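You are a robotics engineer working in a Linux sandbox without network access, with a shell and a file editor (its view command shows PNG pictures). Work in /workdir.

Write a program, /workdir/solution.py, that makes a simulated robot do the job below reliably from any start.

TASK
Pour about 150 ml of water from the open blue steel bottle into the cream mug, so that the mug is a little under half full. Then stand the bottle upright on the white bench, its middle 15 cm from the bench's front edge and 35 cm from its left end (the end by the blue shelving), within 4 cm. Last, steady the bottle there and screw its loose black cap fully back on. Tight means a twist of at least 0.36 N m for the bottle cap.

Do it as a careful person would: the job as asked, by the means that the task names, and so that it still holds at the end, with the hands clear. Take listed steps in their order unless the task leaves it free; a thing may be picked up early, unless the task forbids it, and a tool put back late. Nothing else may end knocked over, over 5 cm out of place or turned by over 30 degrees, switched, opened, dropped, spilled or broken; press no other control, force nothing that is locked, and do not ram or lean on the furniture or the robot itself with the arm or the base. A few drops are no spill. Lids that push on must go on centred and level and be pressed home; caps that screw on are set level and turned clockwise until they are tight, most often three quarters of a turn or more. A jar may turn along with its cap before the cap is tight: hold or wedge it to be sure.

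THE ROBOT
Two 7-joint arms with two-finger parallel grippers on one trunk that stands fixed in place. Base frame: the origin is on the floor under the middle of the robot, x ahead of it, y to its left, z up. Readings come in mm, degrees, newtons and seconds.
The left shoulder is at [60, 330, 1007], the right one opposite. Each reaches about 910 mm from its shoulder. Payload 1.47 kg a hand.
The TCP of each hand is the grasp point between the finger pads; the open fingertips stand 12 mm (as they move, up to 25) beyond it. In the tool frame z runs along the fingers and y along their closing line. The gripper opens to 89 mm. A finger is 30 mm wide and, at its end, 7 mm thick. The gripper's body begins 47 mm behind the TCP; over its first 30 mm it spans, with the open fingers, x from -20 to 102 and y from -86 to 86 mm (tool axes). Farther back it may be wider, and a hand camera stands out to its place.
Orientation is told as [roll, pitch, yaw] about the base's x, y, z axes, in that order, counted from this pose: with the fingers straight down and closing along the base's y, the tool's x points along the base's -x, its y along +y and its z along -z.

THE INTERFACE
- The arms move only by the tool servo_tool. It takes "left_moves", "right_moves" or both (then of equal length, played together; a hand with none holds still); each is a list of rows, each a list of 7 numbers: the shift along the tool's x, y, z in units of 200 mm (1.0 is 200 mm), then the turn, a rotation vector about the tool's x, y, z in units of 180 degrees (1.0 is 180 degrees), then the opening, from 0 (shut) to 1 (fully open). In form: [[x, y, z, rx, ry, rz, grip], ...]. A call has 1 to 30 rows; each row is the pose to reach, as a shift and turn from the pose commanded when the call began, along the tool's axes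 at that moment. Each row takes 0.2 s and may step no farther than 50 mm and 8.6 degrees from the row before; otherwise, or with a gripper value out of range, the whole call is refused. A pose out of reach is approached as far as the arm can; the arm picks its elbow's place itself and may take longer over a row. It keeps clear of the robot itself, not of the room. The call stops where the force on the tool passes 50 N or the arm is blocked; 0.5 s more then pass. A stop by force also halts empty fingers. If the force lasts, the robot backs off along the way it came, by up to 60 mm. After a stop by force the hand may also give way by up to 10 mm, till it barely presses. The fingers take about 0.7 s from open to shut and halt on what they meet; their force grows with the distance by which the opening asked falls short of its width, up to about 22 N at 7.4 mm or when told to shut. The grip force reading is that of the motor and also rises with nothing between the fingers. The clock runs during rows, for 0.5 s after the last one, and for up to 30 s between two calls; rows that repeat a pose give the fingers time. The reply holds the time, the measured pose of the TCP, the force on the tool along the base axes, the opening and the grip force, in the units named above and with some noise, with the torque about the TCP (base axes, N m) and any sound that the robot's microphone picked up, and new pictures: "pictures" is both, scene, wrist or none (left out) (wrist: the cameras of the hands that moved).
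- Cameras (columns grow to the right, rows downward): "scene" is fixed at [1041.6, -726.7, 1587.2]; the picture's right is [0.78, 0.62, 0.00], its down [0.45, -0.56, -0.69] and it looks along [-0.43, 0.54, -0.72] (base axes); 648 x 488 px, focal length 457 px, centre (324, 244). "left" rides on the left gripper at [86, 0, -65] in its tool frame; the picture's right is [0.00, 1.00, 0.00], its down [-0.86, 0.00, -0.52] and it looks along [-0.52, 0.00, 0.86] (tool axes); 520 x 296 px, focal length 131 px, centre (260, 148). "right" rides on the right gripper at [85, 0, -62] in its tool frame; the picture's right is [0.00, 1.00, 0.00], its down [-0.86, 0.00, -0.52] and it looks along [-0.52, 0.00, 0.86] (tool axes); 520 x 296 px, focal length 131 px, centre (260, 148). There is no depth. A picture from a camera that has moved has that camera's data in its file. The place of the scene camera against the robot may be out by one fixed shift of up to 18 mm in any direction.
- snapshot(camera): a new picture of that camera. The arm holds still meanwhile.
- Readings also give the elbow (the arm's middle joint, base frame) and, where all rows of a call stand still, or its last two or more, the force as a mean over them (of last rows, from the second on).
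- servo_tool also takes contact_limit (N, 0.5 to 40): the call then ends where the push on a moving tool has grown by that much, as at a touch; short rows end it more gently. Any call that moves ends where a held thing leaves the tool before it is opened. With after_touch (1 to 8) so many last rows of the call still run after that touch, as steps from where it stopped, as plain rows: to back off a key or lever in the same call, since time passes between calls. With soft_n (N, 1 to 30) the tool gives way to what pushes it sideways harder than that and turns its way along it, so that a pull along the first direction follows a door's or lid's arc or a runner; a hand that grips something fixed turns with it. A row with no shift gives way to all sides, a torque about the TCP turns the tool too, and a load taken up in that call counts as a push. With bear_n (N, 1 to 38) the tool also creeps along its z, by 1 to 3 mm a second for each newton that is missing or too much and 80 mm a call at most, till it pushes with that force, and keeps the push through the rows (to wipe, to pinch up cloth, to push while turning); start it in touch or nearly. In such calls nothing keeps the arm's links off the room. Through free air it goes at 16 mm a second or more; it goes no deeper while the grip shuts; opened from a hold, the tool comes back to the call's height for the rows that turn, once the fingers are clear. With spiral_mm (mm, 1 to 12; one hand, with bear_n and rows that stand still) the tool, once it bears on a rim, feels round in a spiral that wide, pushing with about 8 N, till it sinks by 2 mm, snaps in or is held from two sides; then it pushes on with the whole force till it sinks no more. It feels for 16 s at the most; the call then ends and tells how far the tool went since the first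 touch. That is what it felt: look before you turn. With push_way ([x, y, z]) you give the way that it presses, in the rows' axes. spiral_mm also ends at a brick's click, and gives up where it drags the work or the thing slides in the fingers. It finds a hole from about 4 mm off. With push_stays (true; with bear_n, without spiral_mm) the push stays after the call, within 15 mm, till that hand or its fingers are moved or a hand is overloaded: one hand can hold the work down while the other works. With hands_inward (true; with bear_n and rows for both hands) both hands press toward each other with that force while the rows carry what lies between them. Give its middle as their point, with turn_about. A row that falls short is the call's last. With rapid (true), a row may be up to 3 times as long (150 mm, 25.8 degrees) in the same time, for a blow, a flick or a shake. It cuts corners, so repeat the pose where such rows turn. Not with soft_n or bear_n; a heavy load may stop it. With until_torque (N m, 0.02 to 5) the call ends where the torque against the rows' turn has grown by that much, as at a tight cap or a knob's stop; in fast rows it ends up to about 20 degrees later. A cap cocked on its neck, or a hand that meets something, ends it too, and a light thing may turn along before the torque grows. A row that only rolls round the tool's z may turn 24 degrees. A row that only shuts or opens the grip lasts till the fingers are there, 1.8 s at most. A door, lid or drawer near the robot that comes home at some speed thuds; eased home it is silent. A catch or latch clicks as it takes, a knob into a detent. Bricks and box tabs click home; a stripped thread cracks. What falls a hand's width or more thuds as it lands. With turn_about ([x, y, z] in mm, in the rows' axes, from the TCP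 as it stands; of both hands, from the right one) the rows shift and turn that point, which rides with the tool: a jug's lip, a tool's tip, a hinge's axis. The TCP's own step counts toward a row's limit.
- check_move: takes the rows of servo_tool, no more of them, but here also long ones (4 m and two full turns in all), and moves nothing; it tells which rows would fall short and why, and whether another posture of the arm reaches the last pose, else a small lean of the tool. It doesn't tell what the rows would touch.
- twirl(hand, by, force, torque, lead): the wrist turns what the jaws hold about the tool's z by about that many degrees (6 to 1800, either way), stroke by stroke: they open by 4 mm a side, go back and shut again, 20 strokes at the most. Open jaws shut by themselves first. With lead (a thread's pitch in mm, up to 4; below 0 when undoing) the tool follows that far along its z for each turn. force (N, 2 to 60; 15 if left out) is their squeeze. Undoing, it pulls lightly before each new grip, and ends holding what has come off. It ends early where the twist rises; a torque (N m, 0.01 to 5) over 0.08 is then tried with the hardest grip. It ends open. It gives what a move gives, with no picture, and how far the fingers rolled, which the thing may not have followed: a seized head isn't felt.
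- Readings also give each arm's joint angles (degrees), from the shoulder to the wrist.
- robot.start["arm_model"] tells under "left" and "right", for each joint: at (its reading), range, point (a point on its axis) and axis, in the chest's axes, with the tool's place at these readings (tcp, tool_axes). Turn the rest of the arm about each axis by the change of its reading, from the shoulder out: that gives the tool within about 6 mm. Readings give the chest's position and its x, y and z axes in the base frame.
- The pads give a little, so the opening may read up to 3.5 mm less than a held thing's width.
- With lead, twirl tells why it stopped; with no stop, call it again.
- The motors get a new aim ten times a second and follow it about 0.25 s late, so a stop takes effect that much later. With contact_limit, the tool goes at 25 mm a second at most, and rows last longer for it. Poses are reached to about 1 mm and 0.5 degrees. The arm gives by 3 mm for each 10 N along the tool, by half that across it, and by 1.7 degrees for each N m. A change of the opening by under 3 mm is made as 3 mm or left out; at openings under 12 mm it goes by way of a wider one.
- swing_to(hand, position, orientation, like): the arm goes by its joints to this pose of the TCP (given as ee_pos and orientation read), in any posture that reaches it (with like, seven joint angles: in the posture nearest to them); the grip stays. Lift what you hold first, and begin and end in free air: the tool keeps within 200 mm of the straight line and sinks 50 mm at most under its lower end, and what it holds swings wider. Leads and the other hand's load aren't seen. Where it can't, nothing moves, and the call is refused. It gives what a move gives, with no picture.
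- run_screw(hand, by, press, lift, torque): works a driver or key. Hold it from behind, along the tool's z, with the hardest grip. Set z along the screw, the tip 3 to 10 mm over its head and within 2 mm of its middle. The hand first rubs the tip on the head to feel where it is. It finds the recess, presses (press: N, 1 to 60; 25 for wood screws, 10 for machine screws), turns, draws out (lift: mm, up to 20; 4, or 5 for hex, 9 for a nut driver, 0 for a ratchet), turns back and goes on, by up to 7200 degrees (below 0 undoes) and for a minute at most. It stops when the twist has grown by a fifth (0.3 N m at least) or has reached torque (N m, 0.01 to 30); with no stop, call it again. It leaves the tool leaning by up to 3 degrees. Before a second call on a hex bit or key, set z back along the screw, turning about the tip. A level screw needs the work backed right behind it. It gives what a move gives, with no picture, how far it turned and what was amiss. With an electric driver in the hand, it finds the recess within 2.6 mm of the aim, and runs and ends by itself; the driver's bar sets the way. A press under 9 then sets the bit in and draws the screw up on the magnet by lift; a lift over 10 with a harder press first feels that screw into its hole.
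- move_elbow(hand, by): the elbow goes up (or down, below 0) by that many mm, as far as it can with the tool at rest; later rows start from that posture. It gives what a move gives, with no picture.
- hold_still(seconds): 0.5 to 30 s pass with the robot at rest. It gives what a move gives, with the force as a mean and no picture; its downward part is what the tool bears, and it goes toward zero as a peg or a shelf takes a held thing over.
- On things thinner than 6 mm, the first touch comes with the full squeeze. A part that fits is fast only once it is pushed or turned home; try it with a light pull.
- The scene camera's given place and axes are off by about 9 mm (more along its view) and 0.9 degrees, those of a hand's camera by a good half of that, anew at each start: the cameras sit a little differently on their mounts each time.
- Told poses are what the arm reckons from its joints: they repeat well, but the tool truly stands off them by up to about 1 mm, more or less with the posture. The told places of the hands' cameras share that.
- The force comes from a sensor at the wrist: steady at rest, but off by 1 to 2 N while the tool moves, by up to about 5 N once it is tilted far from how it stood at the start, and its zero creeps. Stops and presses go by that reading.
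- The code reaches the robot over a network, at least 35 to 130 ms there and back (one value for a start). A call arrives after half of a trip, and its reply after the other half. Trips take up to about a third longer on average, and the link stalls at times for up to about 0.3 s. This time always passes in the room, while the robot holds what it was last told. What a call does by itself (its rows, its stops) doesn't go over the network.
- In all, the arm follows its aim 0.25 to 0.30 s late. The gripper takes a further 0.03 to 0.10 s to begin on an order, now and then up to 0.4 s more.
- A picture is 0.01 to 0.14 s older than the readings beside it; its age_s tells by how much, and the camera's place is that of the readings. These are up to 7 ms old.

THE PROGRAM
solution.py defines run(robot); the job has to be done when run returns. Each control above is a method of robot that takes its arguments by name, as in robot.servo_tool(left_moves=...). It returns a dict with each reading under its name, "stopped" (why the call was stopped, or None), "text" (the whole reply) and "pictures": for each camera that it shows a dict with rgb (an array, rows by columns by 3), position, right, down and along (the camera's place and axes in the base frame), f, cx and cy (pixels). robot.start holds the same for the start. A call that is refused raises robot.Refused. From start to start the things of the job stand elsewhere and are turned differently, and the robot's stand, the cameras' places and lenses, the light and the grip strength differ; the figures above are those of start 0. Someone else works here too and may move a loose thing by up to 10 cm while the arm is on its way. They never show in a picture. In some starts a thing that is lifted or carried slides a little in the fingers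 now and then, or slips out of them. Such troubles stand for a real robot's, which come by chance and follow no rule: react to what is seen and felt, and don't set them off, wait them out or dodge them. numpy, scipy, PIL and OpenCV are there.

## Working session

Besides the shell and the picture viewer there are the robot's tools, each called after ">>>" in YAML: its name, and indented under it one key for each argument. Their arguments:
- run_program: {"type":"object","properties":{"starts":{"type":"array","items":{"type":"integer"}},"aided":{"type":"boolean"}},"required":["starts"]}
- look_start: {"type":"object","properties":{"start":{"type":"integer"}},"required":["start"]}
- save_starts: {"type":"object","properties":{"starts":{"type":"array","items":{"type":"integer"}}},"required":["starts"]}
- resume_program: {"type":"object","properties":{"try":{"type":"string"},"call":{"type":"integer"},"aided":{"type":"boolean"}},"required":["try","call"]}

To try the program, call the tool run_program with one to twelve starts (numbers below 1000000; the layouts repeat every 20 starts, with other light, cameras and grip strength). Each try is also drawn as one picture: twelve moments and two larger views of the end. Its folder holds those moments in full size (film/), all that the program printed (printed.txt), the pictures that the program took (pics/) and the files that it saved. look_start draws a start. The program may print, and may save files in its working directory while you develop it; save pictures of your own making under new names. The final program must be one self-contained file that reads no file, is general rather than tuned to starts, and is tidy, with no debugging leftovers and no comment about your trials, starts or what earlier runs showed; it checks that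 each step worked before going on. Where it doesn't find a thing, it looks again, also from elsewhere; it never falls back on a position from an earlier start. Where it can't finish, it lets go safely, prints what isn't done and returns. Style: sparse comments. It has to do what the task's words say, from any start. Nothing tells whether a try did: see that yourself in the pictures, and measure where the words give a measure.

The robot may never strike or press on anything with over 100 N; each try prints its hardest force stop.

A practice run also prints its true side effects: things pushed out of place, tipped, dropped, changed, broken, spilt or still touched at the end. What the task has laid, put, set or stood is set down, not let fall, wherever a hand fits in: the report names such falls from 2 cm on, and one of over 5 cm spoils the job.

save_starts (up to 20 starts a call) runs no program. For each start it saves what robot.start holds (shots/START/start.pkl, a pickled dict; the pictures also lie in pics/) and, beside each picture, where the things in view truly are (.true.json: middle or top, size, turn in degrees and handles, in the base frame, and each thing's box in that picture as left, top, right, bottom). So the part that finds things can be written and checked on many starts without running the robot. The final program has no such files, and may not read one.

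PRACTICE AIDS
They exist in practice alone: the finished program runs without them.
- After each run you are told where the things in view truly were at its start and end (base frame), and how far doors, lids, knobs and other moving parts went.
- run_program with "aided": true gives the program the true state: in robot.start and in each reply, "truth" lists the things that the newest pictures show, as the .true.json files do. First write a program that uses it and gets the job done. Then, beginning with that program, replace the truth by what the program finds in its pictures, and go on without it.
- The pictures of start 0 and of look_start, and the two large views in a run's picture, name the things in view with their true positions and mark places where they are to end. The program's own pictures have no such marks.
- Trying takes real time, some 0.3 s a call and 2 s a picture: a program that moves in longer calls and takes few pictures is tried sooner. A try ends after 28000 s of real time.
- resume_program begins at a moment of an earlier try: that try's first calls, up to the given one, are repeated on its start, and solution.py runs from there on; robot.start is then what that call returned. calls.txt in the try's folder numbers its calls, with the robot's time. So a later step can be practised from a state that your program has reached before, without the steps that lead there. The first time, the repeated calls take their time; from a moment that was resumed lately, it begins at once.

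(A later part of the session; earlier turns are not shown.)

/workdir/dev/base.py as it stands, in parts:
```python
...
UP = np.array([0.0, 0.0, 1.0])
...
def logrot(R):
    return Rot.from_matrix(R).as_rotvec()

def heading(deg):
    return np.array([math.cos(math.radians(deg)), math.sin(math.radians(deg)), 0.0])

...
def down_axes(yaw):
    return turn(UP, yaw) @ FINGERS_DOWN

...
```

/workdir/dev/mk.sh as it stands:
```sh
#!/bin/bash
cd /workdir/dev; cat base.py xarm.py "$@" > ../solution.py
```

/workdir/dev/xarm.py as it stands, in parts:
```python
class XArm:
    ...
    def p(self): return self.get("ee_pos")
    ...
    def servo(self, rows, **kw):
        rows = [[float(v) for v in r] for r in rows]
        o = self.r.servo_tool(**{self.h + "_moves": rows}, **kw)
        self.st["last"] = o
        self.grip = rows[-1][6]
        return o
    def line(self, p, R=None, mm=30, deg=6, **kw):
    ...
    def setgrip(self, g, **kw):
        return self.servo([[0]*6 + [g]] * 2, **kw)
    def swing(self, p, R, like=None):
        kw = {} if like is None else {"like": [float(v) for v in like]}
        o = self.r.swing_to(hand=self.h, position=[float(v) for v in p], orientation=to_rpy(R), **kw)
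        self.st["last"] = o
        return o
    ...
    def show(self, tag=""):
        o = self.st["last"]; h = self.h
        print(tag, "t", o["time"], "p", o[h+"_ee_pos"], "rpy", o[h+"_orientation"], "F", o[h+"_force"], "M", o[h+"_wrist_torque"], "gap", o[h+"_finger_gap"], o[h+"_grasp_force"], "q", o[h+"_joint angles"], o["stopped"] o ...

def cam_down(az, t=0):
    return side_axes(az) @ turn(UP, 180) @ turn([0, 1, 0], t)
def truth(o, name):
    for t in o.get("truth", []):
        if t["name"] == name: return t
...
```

View /tmp/a.png

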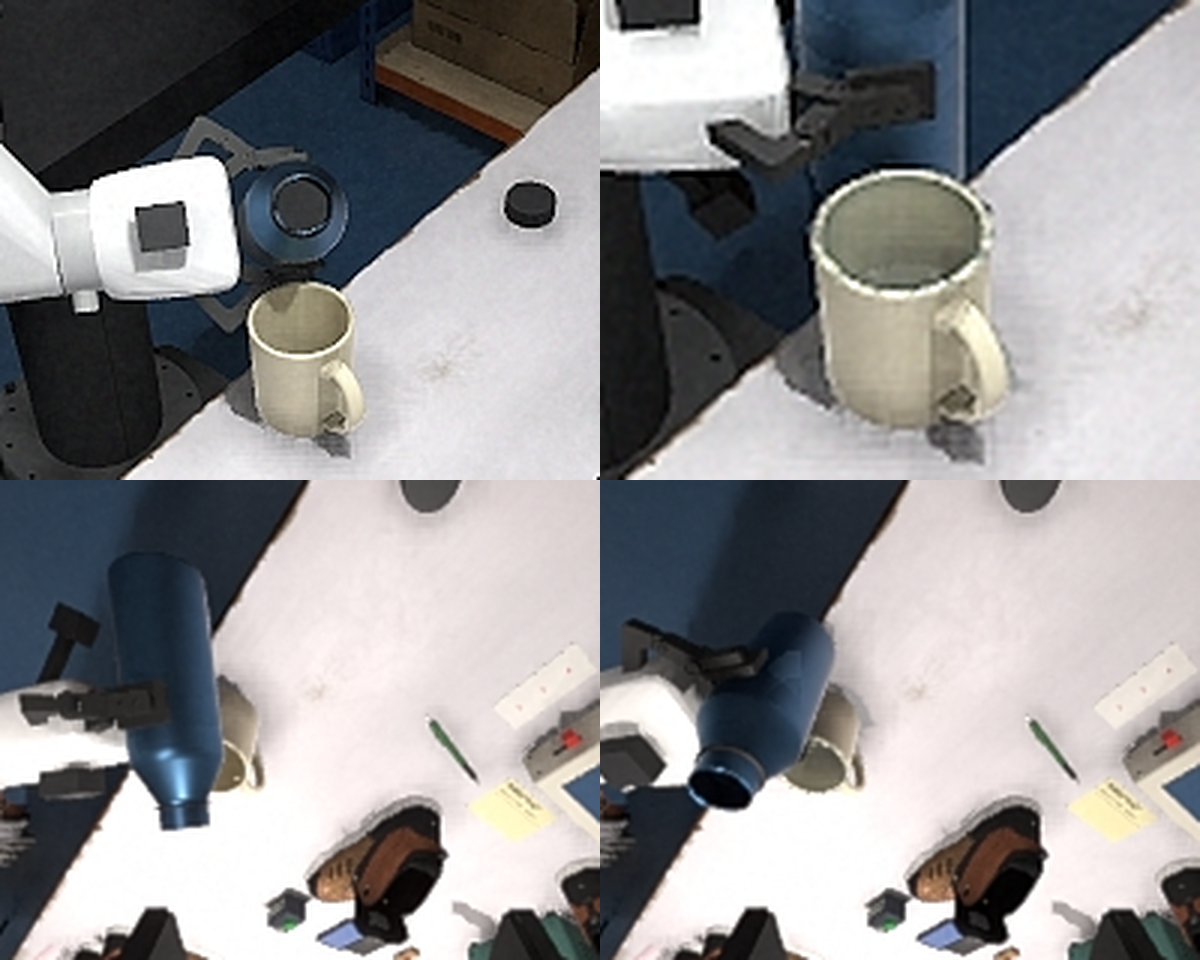

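```bash
cd /workdir/runs/005*; cat printed.txt | cut -c1-260
```

```text
still mean [-2.755 -2.676 -3.006] sd [0.021 0.027 0.013] even/odd -3.008 -3.005 dt 1.07 [-2.99, -2.99, -3.01, -2.99, -3.0, -3.02, -3.03, -3.03, -3.01, -3.0, -3.0, -2.99, -3.0, -3.01, -3.02, -3.01]
zero rows mean [-2.719 -2.749 -2.987] sd [0.025 0.034 0.031] even/odd -2.989 -2.985 dt 1.19 [-3.02, -3.02, -3.01, -3.02, -3.02, -3.01, -3.0, -2.97, -2.97, -2.95, -2.93, -2.93, -2.96, -2.97, -3.0, -3.01]
x0.4 mean [-2.76  -2.726 -3.002] sd [0.021 0.034 0.049] even/odd -3.002 -3.002 dt 1.87 [-3.0, -3.01, -3.02, -3.04, -3.04, -3.04, -3.05, -3.07, -3.05, -3.04, -2.99, -2.97, -2.96, -2.94, -2.91, -2.91]
x2 mean [-2.814 -2.913 -2.883] sd [0.077 0.082 0.131] even/odd -2.945 -2.821 dt 1.87 [-2.77, -2.82, -2.95, -2.74, -2.72, -2.78, -3.06, -2.83, -3.13, -2.93, -2.96, -2.96, -3.07, -2.85, -2.9, -2.66]
x10 mean [-2.823 -2.906 -2.917] sd [0.101 0.09  0.097] even/odd -2.986 -2.848 dt 1.91 [-2.99, -2.85, -2.83, -2.91, -3.03, -2.77, -2.91, -2.77, -3.05, -2.86, -3.09, -2.81, -3.02, -2.87, -2.97, -2.94]
y2 mean [-2.938 -2.999 -2.956] sd [0.099 0.103 0.12 ] even/odd -2.968 -2.945 dt 1.88 [-2.89, -2.98, -3.11, -2.95, -3.07, -3.13, -3.14, -3.02, -2.95, -2.87, -2.88, -2.73, -2.97, -2.98, -2.73, -2.9]
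rz0.3 mean [-2.871 -3.161 -2.866] sd [0.055 0.025 0.022] even/odd -2.871 -2.86 dt 1.87 [-2.9, -2.87, -2.91, -2.85, -2.86, -2.87, -2.88, -2.85, -2.84, -2.83, -2.84, -2.88, -2.89, -2.88, -2.85, -2.85]
rz2 mean [-2.859 -2.899 -2.848] sd [0.091 0.123 0.091] even/odd -2.821 -2.875 dt 1.87 [-2.72, -2.83, -2.91, -2.95, -2.78, -2.79, -2.81, -2.85, -2.81, -2.94, -2.71, -2.7, -2.89, -2.99, -2.94, -2.95]
rz2 k4 mean [-2.832 -2.891 -2.839] sd [0.064 0.077 0.114] even/odd -2.832 -2.846 dt 1.39 [-2.68, -2.89, -2.89, -2.93, -3.11, -3.01, -2.87, -2.8, -2.8, -2.72, -2.9, -2.83, -2.74, -2.76, -2.67, -2.83]
rz2 k6 mean [-2.871 -2.859 -2.869] sd [0.081 0.084 0.105] even/odd -2.881 -2.856 dt 1.79 [-2.78, -2.88, -2.93, -2.95, -3.02, -2.79, -3.05, -2.77, -2.86, -2.75, -2.69, -3.06, -2.86, -2.8, -2.86, -2.85]
still30 mean [-2.82  -2.868 -2.621] sd [0.035 0.056 0.098] even/odd -2.636 -2.606 dt 30.58 [-2.81, -2.77, -2.72, -2.57, -2.54, -2.56, -2.56, -2.58, -2.55, -2.55]
x2 mean [-2.798 -3.01  -2.519] sd [0.127 0.063 0.077] even/odd -2.522 -2.516 dt 1.87 [-2.58, -2.59, -2.49, -2.52, -2.51, -2.65, -2.43, -2.35, -2.44, -2.56, -2.54, -2.42, -2.57, -2.51, -2.62, -2.53]
```

```bash
cd /workdir/dev; cat > e4.py <<'EOF'
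def run(robot):
    st = {"last": robot.start}
    A = XArm(robot, "right", st); A.grip = 0
    def test(name, step, n, rep=10, still=3, alt=True):
        w = []; ang = []
        R0 = A.R; p0 = A.p
        for i in range(rep):
            s = (1 if i % 2 else -1) if alt else (1 if i < rep/2 else -1)
            rows = [[v * s * (j + 1) for v in step] + [0] for j in range(n)]
            o = A.servo(rows + [rows[-1]] * still)
            w.append(o["right_mean force"] if "right_mean force" in o else o["right_force"])
            ang.append(round(float(np.degrees(logrot(R0.T @ A.R))[2]), 2) if step[5] else round(A.p[2] - p0[2], 1))
        w = np.array(w)
        print(name, n, "dsd", (np.diff(w, axis=0).std(0)).round(3), w[:, 2].tolist(), ang)
    for deg, n in [(0.1, 10), (0.2, 10), (0.3, 1), (0.3, 5), (0.5, 1), (0.5, 4), (0.8, 1), (1.2, 1), (0.05, 25)]:
        test("rz%.2f" % deg, [0,0,0,0,0,deg/180], n)
    test("rz0.3 on", [0,0,0,0,0,0.3/180], 1, 16, alt=False)
    for mm, n in [(0.2, 10), (0.4, 5), (0.8, 1), (1.2, 1)]:
        test("x%.2f" % mm, [mm/200,0,0,0,0,0], n)
EOF
./mk.sh e4.py
```

```text
(no output)
```

>>> resume_program:
  try: "003_start0"
  call: 29

```text
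start 0: the program ran to its end; ended at 375 s after 146 calls; force stops 0; side effects: bottle is still touched; picture: runs/006_start0/film.png
truly, at the start (base frame, mm): steel water bottle middle [591.0, -17.0, 866.0], turned 102.0 degrees; mug middle [576.0, -208.0, 807.0], turned -16.0 degrees; white bench front top [635.0, -20.0, 760.0], turned -90.0 degrees; bottle cap middle [570.0, 100.0, 769.0], turned -90.0 degrees
truly, at the end (base frame, mm): steel water bottle middle [590.0, -19.0, 986.0], turned 102.0 degrees; mug middle [576.0, -208.0, 807.0], turned -16.0 degrees; white bench front top [635.0, -20.0, 760.0], turned -90.0 degrees; bottle cap middle [570.0, 100.0, 769.0], turned -90.0 degrees; pen middle [810.0, -60.0, 765.0], turned -10.0 degrees; sticker backing card middle [815.0, 60.0, 761.0], turned -90.0 degrees; detector switch middle [868.0, 50.0, 796.0], slid to 0.0 (shut 0.0, open 16.0); nail brush middle [805.0, 200.0, 777.0], turned -66.0 degrees; boot tongue middle [864.0, -283.0, 868.0], turned to -0.0 degrees (shut 0.0, open 75.0); boot upper middle [869.0, -281.0, 827.0], turned -86.0 degrees
truly, parts that move: detector switch slides from 0 (shut) to 16 (open) mm: 0 at the start, 0 to 0 on the way, 0 at the end; boot tongue turns from 0 (shut) to 75 (open) degrees: -0 at the start, -0 to -0 on the way, -0 at the end
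.021 0.022 0.016] [-2.91, -2.9, -2.92, -2.93, -2.96, -2.95, -2.95, -2.94, -2.94, -2.97] [0.0, 0.0, 0.0, 0.0, 0.0, 0.0, 0.0, 0.0, 0.0, 0.0]
rz0.30 5 dsd [0.124 0.119 0.092] [-2.72, -2.81, -2.89, -2.87, -2.85, -2.88, -2.72, -2.8, -2.93, -2.82] [-1.6, -0.1, -1.2, -0.07, -1.41, 0.02, -1.6, -0.1, -1.1, 0.09]
rz0.50 1 dsd [0.083 0.146 0.066] [-2.76, -2.66, -2.7, -2.73, -2.83, -2.89, -3.0, -2.93, -2.95, -2.97] [-0.6, -0.0, -0.59, -0.0, -0.59, -0.0, -0.58, -0.0, -0.57, 0.0]
rz0.50 4 dsd [0.198 0.087 0.126] [-2.85, -2.81, -2.92, -3.1, -3.01, -2.85, -2.89, -3.02, -3.06, -2.85] [-1.9, -0.16, -1.99, -0.27, -1.9, -0.09, -1.8, -0.35, -1.79, -0.08]
rz0.80 1 dsd [0.117 0.129 0.093] [-2.98, -2.88, -2.97, -2.96, -2.88, -2.73, -2.83, -2.85, -2.77, -2.89] [-0.52, -0.01, -0.52, 0.08, -0.52, 0.08, -0.52, 0.08, -0.51, 0.08]
rz1.20 1 dsd [0.129 0.13  0.095] [-2.75, -2.88, -2.78, -2.8, -2.87, -2.91, -2.84, -2.68, -2.81, -2.85] [-1.18, 0.0, -1.09, 0.0, -1.09, 0.0, -1.1, -0.1, -1.1, -0.07]
rz0.05 25 dsd [0.115 0.175 0.078] [-2.76, -2.76, -2.74, -2.88, -2.77, -2.73, -2.83, -2.89, -2.81, -2.78] [-0.93, 0.04, -0.93, 0.07, -0.92, 0.07, -0.81, 0.07, -1.23, -0.19]
rz0.3 on 1 dsd [0.098 0.073 0.066] [-2.94, -2.91, -2.86, -2.82, -2.87, -2.85, -2.86, -2.85, -2.83, -2.84, -2.75, -2.87, -2.86, -2.72, -2.75, -2.87] [0.45, 0.85, 0.85, 1.36, 1.85, 1.85, 2.25, 2.25, 2.25, 2.25, 1.75, 1.26, 1.26, 0.84, 0.84, 0.24]
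x0.20 10 dsd [0.184 0.081 0.106] [-2.76, -2.85, -3.01, -2.87, -2.96, -2.81, -2.88, -2.89, -2.88, -2.77] [np.float64(2.4), np.float64(0.4), np.float64(2.7), np.float64(0.5), np.float64(1.6), np.float64(0.6), np.float64(1.7), np.float64(-0.3), np.float64(1.8), np.float64(0.2)]
x0.40 5 dsd [0.098 0.101 0.074] [-2.69, -2.76, -2.75, -2.78, -2.82, -2.81, -2.66, -2.77, -2.88, -2.9] [np.float64(2.3), np.float64(0.4), np.float64(1.1), np.float64(0.1), np.float64(1.6), np.float64(0.1), np.float64(1.6), np.float64(0.1), np.float64(2.2), np.float64(-0.2)]
x0.80 1 dsd [0.1   0.076 0.079] [-2.63, -2.71, -2.78, -2.63, -2.72, -2.81, -2.73, -2.77, -2.81, -2.84] [np.float64(0.8), np.float64(-0.4), np.float64(1.0), np.float64(-0.2), np.float64(1.2), np.float64(0.0), np.float64(1.2), np.float64(0.3), np.float64(1.5), np.float64(0.5)]
x1.20 1 dsd [0.06  0.154 0.176] [-2.72, -2.73, -2.86, -2.83, -3.15, -2.91, -2.63, -2.74, -2.79, -2.71] [np.float64(1.1), np.float64(-0.8), np.float64(0.1), np.float64(-0.6), np.float64(0.4), np.float64(-0.6), np.float64(0.4), np.float64(-0.5), np.float64(0.7), np.float64(-0.6)]
```

```bash
cd /workdir/runs/006*; cat printed.txt | cut -c1-300
```

```text
rz0.10 10 dsd [0.123 0.148 0.187] [-2.93, -2.96, -3.16, -3.28, -2.85, -2.84, -3.09, -2.99, -2.94, -2.96] [-1.02, 0.18, -0.91, 0.18, -0.9, 0.18, -0.91, 0.18, -0.91, 0.19]
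rz0.20 10 dsd [0.139 0.075 0.144] [-2.98, -2.95, -2.9, -2.92, -2.81, -2.99, -2.81, -2.9, -2.69, -2.92] [-2.0, 0.01, -2.0, -0.01, -1.91, -0.26, -1.81, -0.26, -1.7, -0.1]
rz0.30 1 dsd [0.021 0.022 0.016] [-2.91, -2.9, -2.92, -2.93, -2.96, -2.95, -2.95, -2.94, -2.94, -2.97] [0.0, 0.0, 0.0, 0.0, 0.0, 0.0, 0.0, 0.0, 0.0, 0.0]
rz0.30 5 dsd [0.124 0.119 0.092] [-2.72, -2.81, -2.89, -2.87, -2.85, -2.88, -2.72, -2.8, -2.93, -2.82] [-1.6, -0.1, -1.2, -0.07, -1.41, 0.02, -1.6, -0.1, -1.1, 0.09]
rz0.50 1 dsd [0.083 0.146 0.066] [-2.76, -2.66, -2.7, -2.73, -2.83, -2.89, -3.0, -2.93, -2.95, -2.97] [-0.6, -0.0, -0.59, -0.0, -0.59, -0.0, -0.58, -0.0, -0.57, 0.0]
rz0.50 4 dsd [0.198 0.087 0.126] [-2.85, -2.81, -2.92, -3.1, -3.01, -2.85, -2.89, -3.02, -3.06, -2.85] [-1.9, -0.16, -1.99, -0.27, -1.9, -0.09, -1.8, -0.35, -1.79, -0.08]
rz0.80 1 dsd [0.117 0.129 0.093] [-2.98, -2.88, -2.97, -2.96, -2.88, -2.73, -2.83, -2.85, -2.77, -2.89] [-0.52, -0.01, -0.52, 0.08, -0.52, 0.08, -0.52, 0.08, -0.51, 0.08]
rz1.20 1 dsd [0.129 0.13  0.095] [-2.75, -2.88, -2.78, -2.8, -2.87, -2.91, -2.84, -2.68, -2.81, -2.85] [-1.18, 0.0, -1.09, 0.0, -1.09, 0.0, -1.1, -0.1, -1.1, -0.07]
rz0.05 25 dsd [0.115 0.175 0.078] [-2.76, -2.76, -2.74, -2.88, -2.77, -2.73, -2.83, -2.89, -2.81, -2.78] [-0.93, 0.04, -0.93, 0.07, -0.92, 0.07, -0.81, 0.07, -1.23, -0.19]
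rz0.3 on 1 dsd [0.098 0.073 0.066] [-2.94, -2.91, -2.86, -2.82, -2.87, -2.85, -2.86, -2.85, -2.83, -2.84, -2.75, -2.87, -2.86, -2.72, -2.75, -2.87] [0.45, 0.85, 0.85, 1.36, 1.85, 1.85, 2.25, 2.25, 2.25, 2.25, 1.75, 1.26, 1.26, 0.84, 0.84, 0.24]
x0.20 10 dsd [0.184 0.081 0.106] [-2.76, -2.85, -3.01, -2.87, -2.96, -2.81, -2.88, -2.89, -2.88, -2.77] [np.float64(2.4), np.float64(0.4), np.float64(2.7), np.float64(0.5), np.float64(1.6), np.float64(0.6), np.float64(1.7), np.float64(-0.3), np.float64(1.8), np.float64(0.2)]
x0.40 5 dsd [0.098 0.101 0.074] [-2.69, -2.76, -2.75, -2.78, -2.82, -2.81, -2.66, -2.77, -2.88, -2.9] [np.float64(2.3), np.float64(0.4), np.float64(1.1), np.float64(0.1), np.float64(1.6), np.float64(0.1), np.float64(1.6), np.float64(0.1), np.float64(2.2), np.float64(-0.2)]
x0.80 1 dsd [0.1   0.076 0.079] [-2.63, -2.71, -2.78, -2.63, -2.72, -2.81, -2.73, -2.77, -2.81, -2.84] [np.float64(0.8), np.float64(-0.4), np.float64(1.0), np.float64(-0.2), np.float64(1.2), np.float64(0.0), np.float64(1.2), np.float64(0.3), np.float64(1.5), np.float64(0.5)]
x1.20 1 dsd [0.06  0.154 0.176] [-2.72, -2.73, -2.86, -2.83, -3.15, -2.91, -2.63, -2.74, -2.79, -2.71] [np.float64(1.1), np.float64(-0.8), np.float64(0.1), np.float64(-0.6), np.float64(0.4), np.float64(-0.6), np.float64(0.4), np.float64(-0.5), np.float64(0.7), np.float64(-0.6)]
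```

```bash
cd /workdir/dev; cat > e5.py <<'EOF'
def run(robot):
    st = {"last": robot.start}
    A = XArm(robot, "right", st); A.grip = 0; L = XArm(robot, "left", st)
    def tr(cam="scene"):
        o = robot.snapshot(camera=cam)
        for n in ("steel water bottle", "bottle cap"): print("   ", truth(o, n))
        return o
    # cap first
    L.line([570, 100 + 150, 1150], down_axes(0))
    az = 45; R = cam_down(az); G = np.array([650, 200, 878.0])
    L.line([400, 350, 1150], down_axes(0))
    A.line(G + 60 * UP, R); A.line(G + 8 * UP, R); A.show("over")
    A.line(G - 8 * UP, R, mm=2, contact_limit=3); A.show("down")
    A.setgrip(1); A.show("open")
    A.line(G - 90 * heading(az), R); A.line(G - 90 * heading(az) + 150 * UP, R); A.line([350, -250, 1100], R)
    tr()
    C = np.array([570, 100, 778.0])
    L.line([500, 150, 1100], down_axes(-40)); L.line(C + 280 * UP, down_axes(-40))
    L.line(C + 40 * UP, down_axes(-40), pictures="wrist"); L.show("above cap")
    L.setgrip(0.7, pictures="wrist")
    L.line(C - 30 * UP + 35 * UP, down_axes(-40), pictures="wrist"); L.show("low")
    L.line(C - 15 * UP, down_axes(-40), mm=2, contact_limit=3); L.show("touch at 0.7")
    L.line(L.p + 6 * UP, down_axes(-40)); L.show("up")
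    L.setgrip(0, pictures="wrist"); L.show("grip")
    L.line(C + 30 * UP, down_axes(-40), pictures="wrist"); L.show("lift"); tr()
    L.line(C + 280 * UP, down_axes(-40)); L.line([520, 280, 1080], down_axes(-40)); tr("left")
    A.line(G - 90 * heading(az) + 150 * UP, R); A.line(G - 90 * heading(az), R); A.line(G, R, mm=15, contact_limit=5); A.setgrip(0); A.show("steady")
    tr()
    N = np.array([650, 200, 973.0])
    L.line(N + 50 * UP, down_axes(-40), pictures="both"); L.show("over neck")
    L.line(N + 25 * UP, down_axes(-40), pictures="wrist"); L.show("over neck")
EOF
./mk.sh e5.py
```

```text
(no output)
```

>>> resume_program:
  try: "003_start0"
  call: 29
  aided: true

```text
start 0: the program ran to its end; ended at 102 s after 30 calls; force stops 0; side effects: bottle is still touched; picture: runs/007_start0/film.png
truly, at the start (base frame, mm): steel water bottle middle [591.0, -17.0, 866.0], turned 102.0 degrees; mug middle [576.0, -208.0, 807.0], turned -16.0 degrees; white bench front top [635.0, -20.0, 760.0], turned -90.0 degrees; bottle cap middle [570.0, 100.0, 769.0], turned -90.0 degrees
truly, at the end (base frame, mm): steel water bottle middle [649.0, 200.0, 867.0], turned 98.0 degrees; mug middle [576.0, -208.0, 807.0], turned -16.0 degrees; white bench front top [635.0, -20.0, 760.0], turned -90.0 degrees; nail brush middle [805.0, 200.0, 777.0], turned -66.0 degrees; bottle cap middle [521.0, 42.0, 769.0], turned -87.0 degrees; sponge middle [808.0, 340.0, 776.0]; sticker backing card middle [815.0, 60.0, 761.0], turned -90.0 degrees; detector switch middle [868.0, 50.0, 796.0], slid to 0.0 (shut 0.0, open 16.0); pen middle [810.0, -60.0, 765.0], turned -10.0 degrees; detector test piece middle [840.0, 470.0, 764.0],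 turned -10.0 degrees; needle detector middle [1000.0, 200.0, 792.0], turned -90.0 degrees; bundle ticket middle [970.0, -75.0, 760.0], turned 0.0 degrees
truly, parts that move: detector switch slides from 0 (shut) to 16 (open) mm: 0 at the start, 0 to 0 on the way, 0 at the end; boot tongue turns from 0 (shut) to 75 (open) degrees: -0 at the start, -0 to -0 on the way, -0 at the end
 rpy [0.1, 0.0, -39.7] F [0.1, -0.1, 0.4] M [0.01, 0.02, 0.0] gap 88.8 0.0 q [149.7, -55.2, -109.8, 102.0, -57.1, 67.0, -161.1] 
low t 75.8 p [570.1, 99.2, 783.0] rpy [0.2, -0.1, -40.2] F [0.3, 0.0, 0.2] M [0.0, 0.04, 0.0] gap 62.1 0.1 q [151.5, -57.3, -113.6, 102.5, -59.7, 63.4, -160.5] 
touch at 0.7 t 77.1 p [570.0, 100.1, 780.5] rpy [0.1, -0.1, -40.2] F [0.0, 0.4, 0.9] M [0.0, 0.03, -0.02] gap 62.1 0.1 q [151.5, -57.6, -113.8, 102.6, -59.9, 63.3, -160.4] stopped in row 4 (left hand): the force on the tool changed by as much as was asked; the commanded pose now lies on the row's line, as far along as the tool got
up t 77.9 p [569.4, 100.3, 786.3] rpy [0.1, 0.0, -39.7] F [0.4, 0.0, 0.0] M [0.01, 0.06, -0.01] gap 62.1 0.0 q [151.2, -57.0, -113.2, 102.6, -59.4, 63.8, -160.1] 
grip t 79.5 p [569.6, 100.3, 786.4] rpy [0.1, 0.0, -39.7] F [0.0, 0.1, -0.1] M [0.0, 0.0, -0.01] gap 0.0 17.1 q [151.2, -57.0, -113.2, 102.6, -59.4, 63.8, -160.1] 
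lift t 80.4 p [569.8, 99.9, 808.2] rpy [-0.3, 0.0, -40.1] F [0.0, -0.2, 0.2] M [0.02, 0.0, -0.01] gap 0.0 17.7 q [150.1, -55.9, -110.9, 102.0, -57.4, 66.0, -161.6] 
    {'name': 'steel water bottle', 'centre': [649.0, 200.0, 866.0], 'size': [76.0, 76.0, 213.0], 'yaw': 98.0, 'tilt': 0, 'foot_top_z': [760.0, 973.0]}
    {'name': 'bottle cap', 'centre': [521.0, 42.0, 769.0], 'size': [46.0, 46.0, 18.0], 'yaw': -87.0, 'tilt': 0, 'foot_top_z': [760.0, 778.0]}
    {'name': 'steel water bottle', 'centre': [649.0, 200.0, 866.0], 'size': [76.0, 76.0, 213.0], 'yaw': 98.0, 'tilt': 0, 'foot_top_z': [760.0, 973.0]}
    {'name': 'bottle cap', 'centre': [521.0, 42.0, 769.0], 'size': [46.0, 46.0, 18.0], 'yaw': -87.0, 'tilt': 0, 'foot_top_z': [760.0, 778.0]}
steady t 97.4 p [650.1, 200.2, 877.7] rpy [98.8, -90.0, -53.5] F [-2.8, -2.5, 2.2] M [-0.24, 0.23, -0.02] gap 74.4 21.8 q [44.3, 50.3, -4.2, 87.6, 174.9, 48.1, 6.7] 
    {'name': 'steel water bottle', 'centre': [649.0, 199.0, 867.0], 'size': [76.0, 76.0, 213.0], 'yaw': 98.0, 'tilt': 0, 'foot_top_z': [760.0, 973.0]}
    {'name': 'bottle cap', 'centre': [521.0, 42.0, 769.0], 'size': [46.0, 46.0, 18.0], 'yaw': -87.0, 'tilt': 0, 'foot_top_z': [760.0, 778.0]}
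over neck t 100.1 p [649.6, 200.6, 1023.1] rpy [0.1, -0.1, -39.7] F [0.0, 0.2, 0.0] M [-0.03, 0.0, 0.0] gap 0.0 17.5 q [151.6, -71.2, -71.2, 67.5, -78.7, 113.7, -175.1] 
over neck t 101.6 p [650.3, 199.6, 996.9] rpy [0.1, -0.1, -40.2] F [0.3, 0.1, 0.1] M [-0.02, 0.05, 0.0] gap 0.0 17.9 q [149.8, -73.6, -72.3, 71.5, -79.2, 111.4, -174.3]
```

```bash
cd /workdir/runs/007*; cat printed.txt | cut -c1-260; ls pics | grep png | tr '\n' ' '; tail -3 calls.txt
```

```text
over t 55.9 p [649.3, 200.9, 885.1] rpy [76.2, -90.0, -31.3] F [-2.9, -2.7, -2.7] M [-0.21, 0.22, -0.02] gap 74.4 22.1 q [43.2, 49.2, -2.5, 87.8, 175.3, 47.2, 5.2] 
down t 57.7 p [650.3, 200.4, 879.0] rpy [173.5, -90.0, -128.5] F [-2.5, -2.5, -0.6] M [-0.24, 0.19, 0.02] gap 74.4 21.5 q [42.9, 50.1, -2.3, 87.6, 175.1, 47.9, 5.1] stopped in row 6 (right hand): the force on the tool changed by as much as was asked; the comma
open t 59.9 p [650.4, 200.4, 878.9] rpy [167.0, -90.0, -122.1] F [-2.8, -3.0, 2.0] M [-0.22, 0.21, 0.02] gap 88.8 0.1 q [42.9, 50.1, -2.3, 87.5, 175.1, 47.9, 5.1] 
    {'name': 'steel water bottle', 'centre': [649.0, 200.0, 866.0], 'size': [76.0, 76.0, 213.0], 'yaw': 98.0, 'tilt': 0, 'foot_top_z': [760.0, 973.0]}
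    None
above cap t 73.6 p [569.9, 100.5, 817.8] rpy [0.1, 0.0, -39.7] F [0.1, -0.1, 0.4] M [0.01, 0.02, 0.0] gap 88.8 0.0 q [149.7, -55.2, -109.8, 102.0, -57.1, 67.0, -161.1] 
low t 75.8 p [570.1, 99.2, 783.0] rpy [0.2, -0.1, -40.2] F [0.3, 0.0, 0.2] M [0.0, 0.04, 0.0] gap 62.1 0.1 q [151.5, -57.3, -113.6, 102.5, -59.7, 63.4, -160.5] 
touch at 0.7 t 77.1 p [570.0, 100.1, 780.5] rpy [0.1, -0.1, -40.2] F [0.0, 0.4, 0.9] M [0.0, 0.03, -0.02] gap 62.1 0.1 q [151.5, -57.6, -113.8, 102.6, -59.9, 63.3, -160.4] stopped in row 4 (left hand): the force on the tool changed by as much as was asked; the
up t 77.9 p [569.4, 100.3, 786.3] rpy [0.1, 0.0, -39.7] F [0.4, 0.0, 0.0] M [0.01, 0.06, -0.01] gap 62.1 0.0 q [151.2, -57.0, -113.2, 102.6, -59.4, 63.8, -160.1] 
grip t 79.5 p [569.6, 100.3, 786.4] rpy [0.1, 0.0, -39.7] F [0.0, 0.1, -0.1] M [0.0, 0.0, -0.01] gap 0.0 17.1 q [151.2, -57.0, -113.2, 102.6, -59.4, 63.8, -160.1] 
lift t 80.4 p [569.8, 99.9, 808.2] rpy [-0.3, 0.0, -40.1] F [0.0, -0.2, 0.2] M [0.02, 0.0, -0.01] gap 0.0 17.7 q [150.1, -55.9, -110.9, 102.0, -57.4, 66.0, -161.6] 
    {'name': 'steel water bottle', 'centre': [649.0, 200.0, 866.0], 'size': [76.0, 76.0, 213.0], 'yaw': 98.0, 'tilt': 0, 'foot_top_z': [760.0, 973.0]}
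    {'name': 'bottle cap', 'centre': [521.0, 42.0, 769.0], 'size': [46.0, 46.0, 18.0], 'yaw': -87.0, 'tilt': 0, 'foot_top_z': [760.0, 778.0]}
    {'name': 'steel water bottle', 'centre': [649.0, 200.0, 866.0], 'size': [76.0, 76.0, 213.0], 'yaw': 98.0, 'tilt': 0, 'foot_top_z': [760.0, 973.0]}
    {'name': 'bottle cap', 'centre': [521.0, 42.0, 769.0], 'size': [46.0, 46.0, 18.0], 'yaw': -87.0, 'tilt': 0, 'foot_top_z': [760.0, 778.0]}
steady t 97.4 p [650.1, 200.2, 877.7] rpy [98.8, -90.0, -53.5] F [-2.8, -2.5, 2.2] M [-0.24, 0.23, -0.02] gap 74.4 21.8 q [44.3, 50.3, -4.2, 87.6, 174.9, 48.1, 6.7] 
    {'name': 'steel water bottle', 'centre': [649.0, 199.0, 867.0], 'size': [76.0, 76.0, 213.0], 'yaw': 98.0, 'tilt': 0, 'foot_top_z': [760.0, 973.0]}
    {'name': 'bottle cap', 'centre': [521.0, 42.0, 769.0], 'size': [46.0, 46.0, 18.0], 'yaw': -87.0, 'tilt': 0, 'foot_top_z': [760.0, 778.0]}
over neck t 100.1 p [649.6, 200.6, 1023.1] rpy [0.1, -0.1, -39.7] F [0.0, 0.2, 0.0] M [-0.03, 0.0, 0.0] gap 0.0 17.5 q [151.6, -71.2, -71.2, 67.5, -78.7, 113.7, -175.1] 
over neck t 101.6 p [650.3, 199.6, 996.9] rpy [0.1, -0.1, -40.2] F [0.3, 0.1, 0.1] M [-0.02, 0.05, 0.0] gap 0.0 17.9 q [149.8, -73.6, -72.3, 71.5, -79.2, 111.4, -174.3] 
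050_scene.png 053_left.png 055_left.png 056_left.png 059_left.png 061_left.png 062_scene.png 065_left.png 072_scene.png 073_left.png 073_scene.png 074_left.png 57 97.5 s snapshot
58 100.1 s servo_tool
59 101.6 s servo_tool
```

View /workdir/runs/007_start0/film.png

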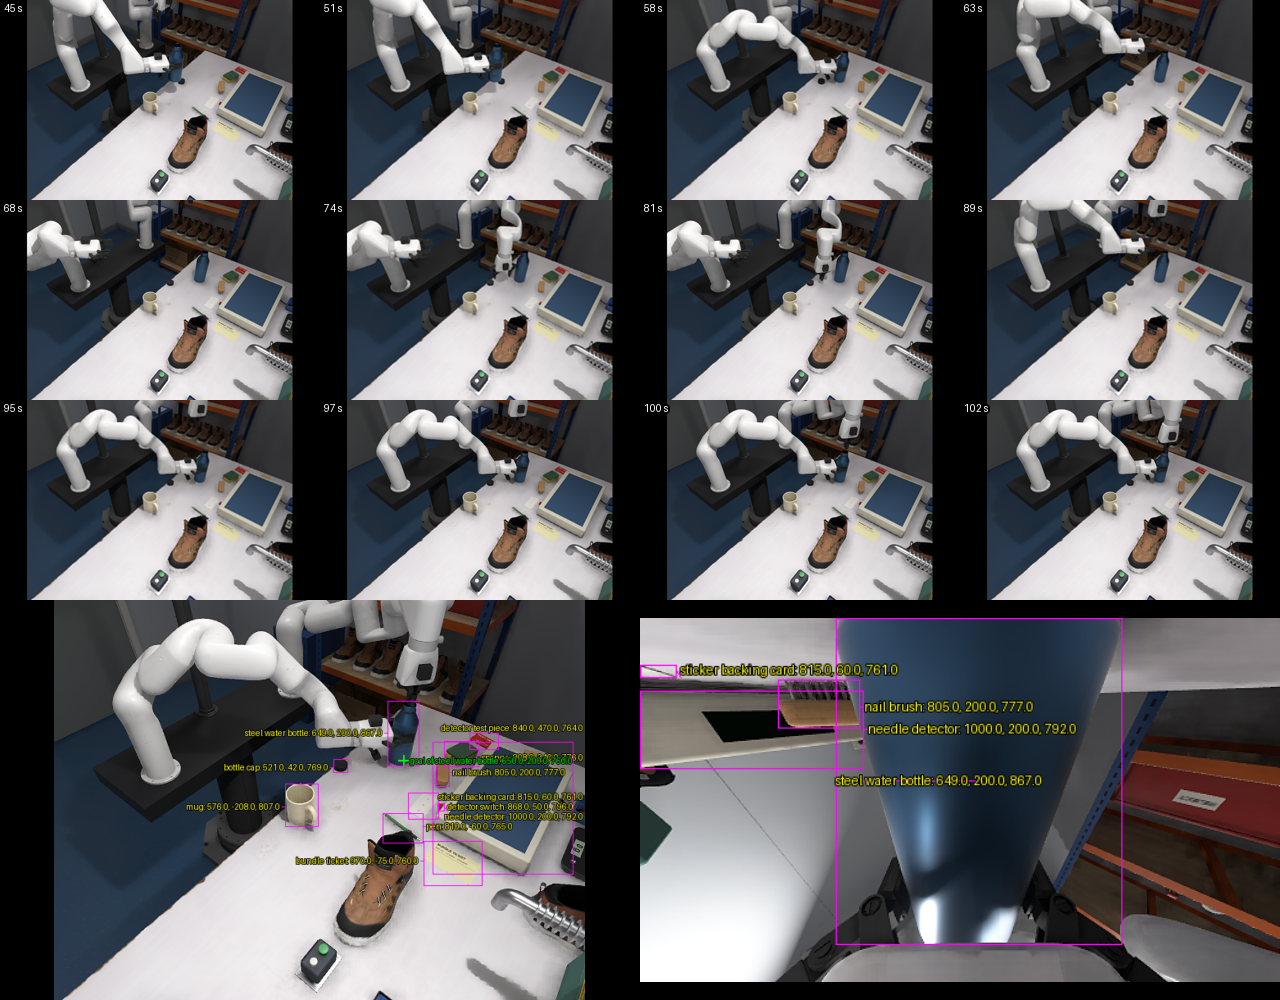

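```bash
cd /workdir/dev; sed -n 29,42p ../runs/007_start0/calls.txt | tr '\n' ';'; cat > e6.py <<'EOF'
def run(robot):
    st = {"last": robot.start}
    A = XArm(robot, "right", st); L = XArm(robot, "left", st)
    def tr(cam="scene"):
        o = robot.snapshot(camera=cam)
        for n in ("steel water bottle", "bottle cap"): print("   ", truth(o, n))
        return o
    az = 45; R = cam_down(az); G = np.array([650, 200, 878.0])
    C = np.array([521, 42, 778.0]); Y = down_axes(110)
    L.swing(C + 290 * UP, Y, [50, 10, 0, 90, 0, 80, 0]); L.show("swing")
    L.line(C + 120 * UP, Y, pictures="wrist")
    L.line(C + 50 * UP, Y, pictures="wrist"); L.show("above cap")
    L.setgrip(0.7, pictures="wrist")
    L.line(C + 9 * UP, Y, pictures="wrist"); L.show("low")
    L.setgrip(0, pictures="wrist"); L.show("grip")
    L.line(C + 40 * UP, Y, pictures="wrist"); L.show("lift"); tr()
    L.line(C + 280 * UP, Y); L.line([560, 260, 1080], Y); tr("left")
    A.line(G - 90 * heading(az) + 150 * UP, R); A.line(G - 90 * heading(az), R); A.line(G, R, mm=15, contact_limit=5); A.setgrip(0); A.show("steady")
    tr()
    N = np.array([649.5, 199.5, 973.0])
    L.line(N + 70 * UP, Y, pictures="both"); L.show("over neck")
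    L.line(N + 35 * UP, Y, pictures="wrist"); L.show("over neck")
    L.line(N - 5 * UP, Y, mm=1.5, contact_limit=4, pictures="both"); L.show("touch"); A.show("other"); tr()
    for i in range(10):
        o = L.servo([[0,0,0,0,0,-10*(j+1)/180,0] for j in range(2)] if i == 0 else [[0,0,0,0,0,10*(j+1)/180,0] for j in range(3)], bear_n=5, until_torque=0.25); L.show("turn")
        if o["stopped"]: break
    print(o["text"]); tr()
EOF
./mk.sh e6.py
```

```text
29 46.9 s hold_still;30 49.1 s servo_tool;31 51.1 s servo_tool;32 54.1 s servo_tool;33 55.9 s servo_tool;34 57.7 s servo_tool;35 59.9 s servo_tool;36 61.3 s servo_tool;37 63.1 s servo_tool;38 67.5 s servo_tool;39 67.6 s snapshot;40 69.8 s servo_tool;41 71.2 s servo_tool;42 73.6 s servo_tool;
```

>>> resume_program:
  try: "007_start0"
  call: 39
  aided: true

```text
start 0: the program ran to its end; ended at 112 s after 31 calls; force stops 0; side effects: bottle is still touched; bottle/cap is still touched; picture: runs/008_start0/film.png
truly, at the start (base frame, mm): steel water bottle middle [591.0, -17.0, 866.0], turned 102.0 degrees; mug middle [576.0, -208.0, 807.0], turned -16.0 degrees; white bench front top [635.0, -20.0, 760.0], turned -90.0 degrees; bottle cap middle [570.0, 100.0, 769.0], turned -90.0 degrees
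truly, at the end (base frame, mm): steel water bottle middle [649.0, 198.0, 867.0], turned 95.0 degrees; mug middle [576.0, -208.0, 807.0], turned -16.0 degrees; white bench front top [635.0, -20.0, 760.0], turned -90.0 degrees; bottle cap middle [649.0, 198.0, 969.0], turned 121.0 degrees; nail brush middle [805.0, 200.0, 777.0], turned -66.0 degrees; sponge middle [808.0, 340.0, 776.0]; sticker backing card middle [815.0, 60.0, 761.0], turned -90.0 degrees; detector switch middle [868.0, 50.0, 796.0], slid to 0.0 (shut 0.0, open 16.0); pen middle [810.0, -60.0, 765.0], turned -10.0 degrees; detector test piece middle [840.0, 470.0, 764.0], turned -10.0 degrees; needle detector middle [1000.0, 200.0, 792.0], turned -90.0 degrees; bundle ticket middle [970.0, -75.0, 760.0], turned 0.0 degrees
truly, parts that move: detector switch slides from 0 (shut) to 16 (open) mm: 0 at the start, 0 to 0 on the way, 0 at the end; boot tongue turns from 0 (shut) to 75 (open) degrees: -0 at the start, -0 to -0 on the way, -0 at the end
[649.8, 198.7, 987.9] rpy [0.0, 0.1, 70.0] F [-0.1, -0.4, 5.4] M [0.09, 0.21, 0.03] gap 45.6 21.7 q [0.3, 27.3, 16.6, 78.0, -7.7, 75.8, -93.0] 
turn t 106.2 p [649.5, 198.8, 987.6] rpy [0.1, 0.0, 39.9] F [-0.2, -0.4, 4.0] M [0.06, 0.06, 0.01] gap 45.6 21.1 q [-3.0, 27.8, 21.2, 78.0, -10.1, 76.1, -121.7] 
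turn t 107.4 p [649.9, 199.2, 987.0] rpy [0.2, 0.1, 9.9] F [-0.2, -0.5, 4.1] M [0.11, -0.02, 0.04] gap 45.6 21.9 q [-6.3, 28.6, 25.9, 77.9, -12.5, 76.5, -150.4] 
turn t 108.6 p [650.1, 199.5, 986.6] rpy [0.2, 0.1, -20.3] F [0.0, 0.1, 2.7] M [0.06, -0.01, 0.01] gap 45.6 22.1 q [-14.7, 31.3, 38.2, 77.7, -19.4, 77.7, -176.7] 
turn t 109.8 p [649.3, 199.2, 986.4] rpy [0.2, 0.2, -41.7] F [-1.0, 0.2, 2.2] M [0.02, 0.0, -0.01] gap 45.6 22.4 q [-32.6, 67.8, 98.9, 73.5, -70.8, 104.3, -176.7] 
turn t 110.5 p [649.2, 199.5, 986.3] rpy [0.0, 0.0, -41.6] F [-0.9, -0.3, 2.4] M [0.01, -0.01, -0.03] gap 45.6 22.0 q [-31.6, 72.9, 105.2, 73.3, -77.2, 108.9, -175.4] 
turn t 111.3 p [649.2, 199.5, 986.3] rpy [0.0, 0.0, -41.6] F [-0.9, -0.3, 2.5] M [0.0, 0.0, -0.02] gap 45.6 22.2 q [-31.6, 72.9, 105.1, 73.3, -77.2, 108.9, -175.4] 
turn t 112.1 p [649.2, 199.5, 986.3] rpy [0.0, 0.0, -41.6] F [-0.8, -0.4, 2.6] M [0.01, 0.01, -0.03] gap 45.6 21.5 q [-31.6, 72.9, 105.1, 73.4, -77.2, 108.9, -175.4] 
time: 112.1
left_ee_pos: [649.2, 199.5, 986.3]
left_orientation: [0.0, 0.0, -41.6]
left_force: [-0.8, -0.4, 2.6]
left_wrist_torque: [0.01, 0.01, -0.03]
left_finger_gap: 45.6
left_grasp_force: 21.5
left_joint angles: [-31.6, 72.9, 105.1, 73.4, -77.2, 108.9, -175.4]
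left_elbow: [322.0, 431.9, 1106.0]
left hand out of reach, approached as far as the arm can: row 1 (row 1: joint 7 at its end (1 is at the shoulder); short by 0.0 mm and 10.0 degrees)
right_ee_pos: [650.6, 199.5, 878.0]
right_orientation: [59.3, -90.0, -14.4]
right_force: [-3.0, -2.7, 2.5]
right_wrist_torque: [-0.25, 0.3, 0.04]
right_finger_gap: 73.9
right_grasp_force: 20.8
right_joint angles: [41.9, 50.1, -1.2, 87.5, 174.9, 47.8, 4.3]
right_elbow: [253.0, -158.0, 1155.1]
left joints allow a turn about the tool's z of: [0.0, -360.0]
chest position: [0.0, -0.1, 1006.8]
chest axes: [[1.0, 0.0, 0.0001], [0.0, 1.0, 0.0], [-0.0001, 0.0, 1.0]]
    {'name': 'steel water bottle', 'centre': [649.0, 198.0, 867.0], 'size': [76.0, 76.0, 213.0], 'yaw': 95.0, 'tilt': 0, 'foot_top_z': [760.0, 973.0]}
    {'name': 'bottle cap', 'centre': [649.0, 198.0, 969.0], 'size': [46.0, 46.0, 18.0], 'yaw': 121.0, 'tilt': 0, 'foot_top_z': [960.0, 978.0]}
```

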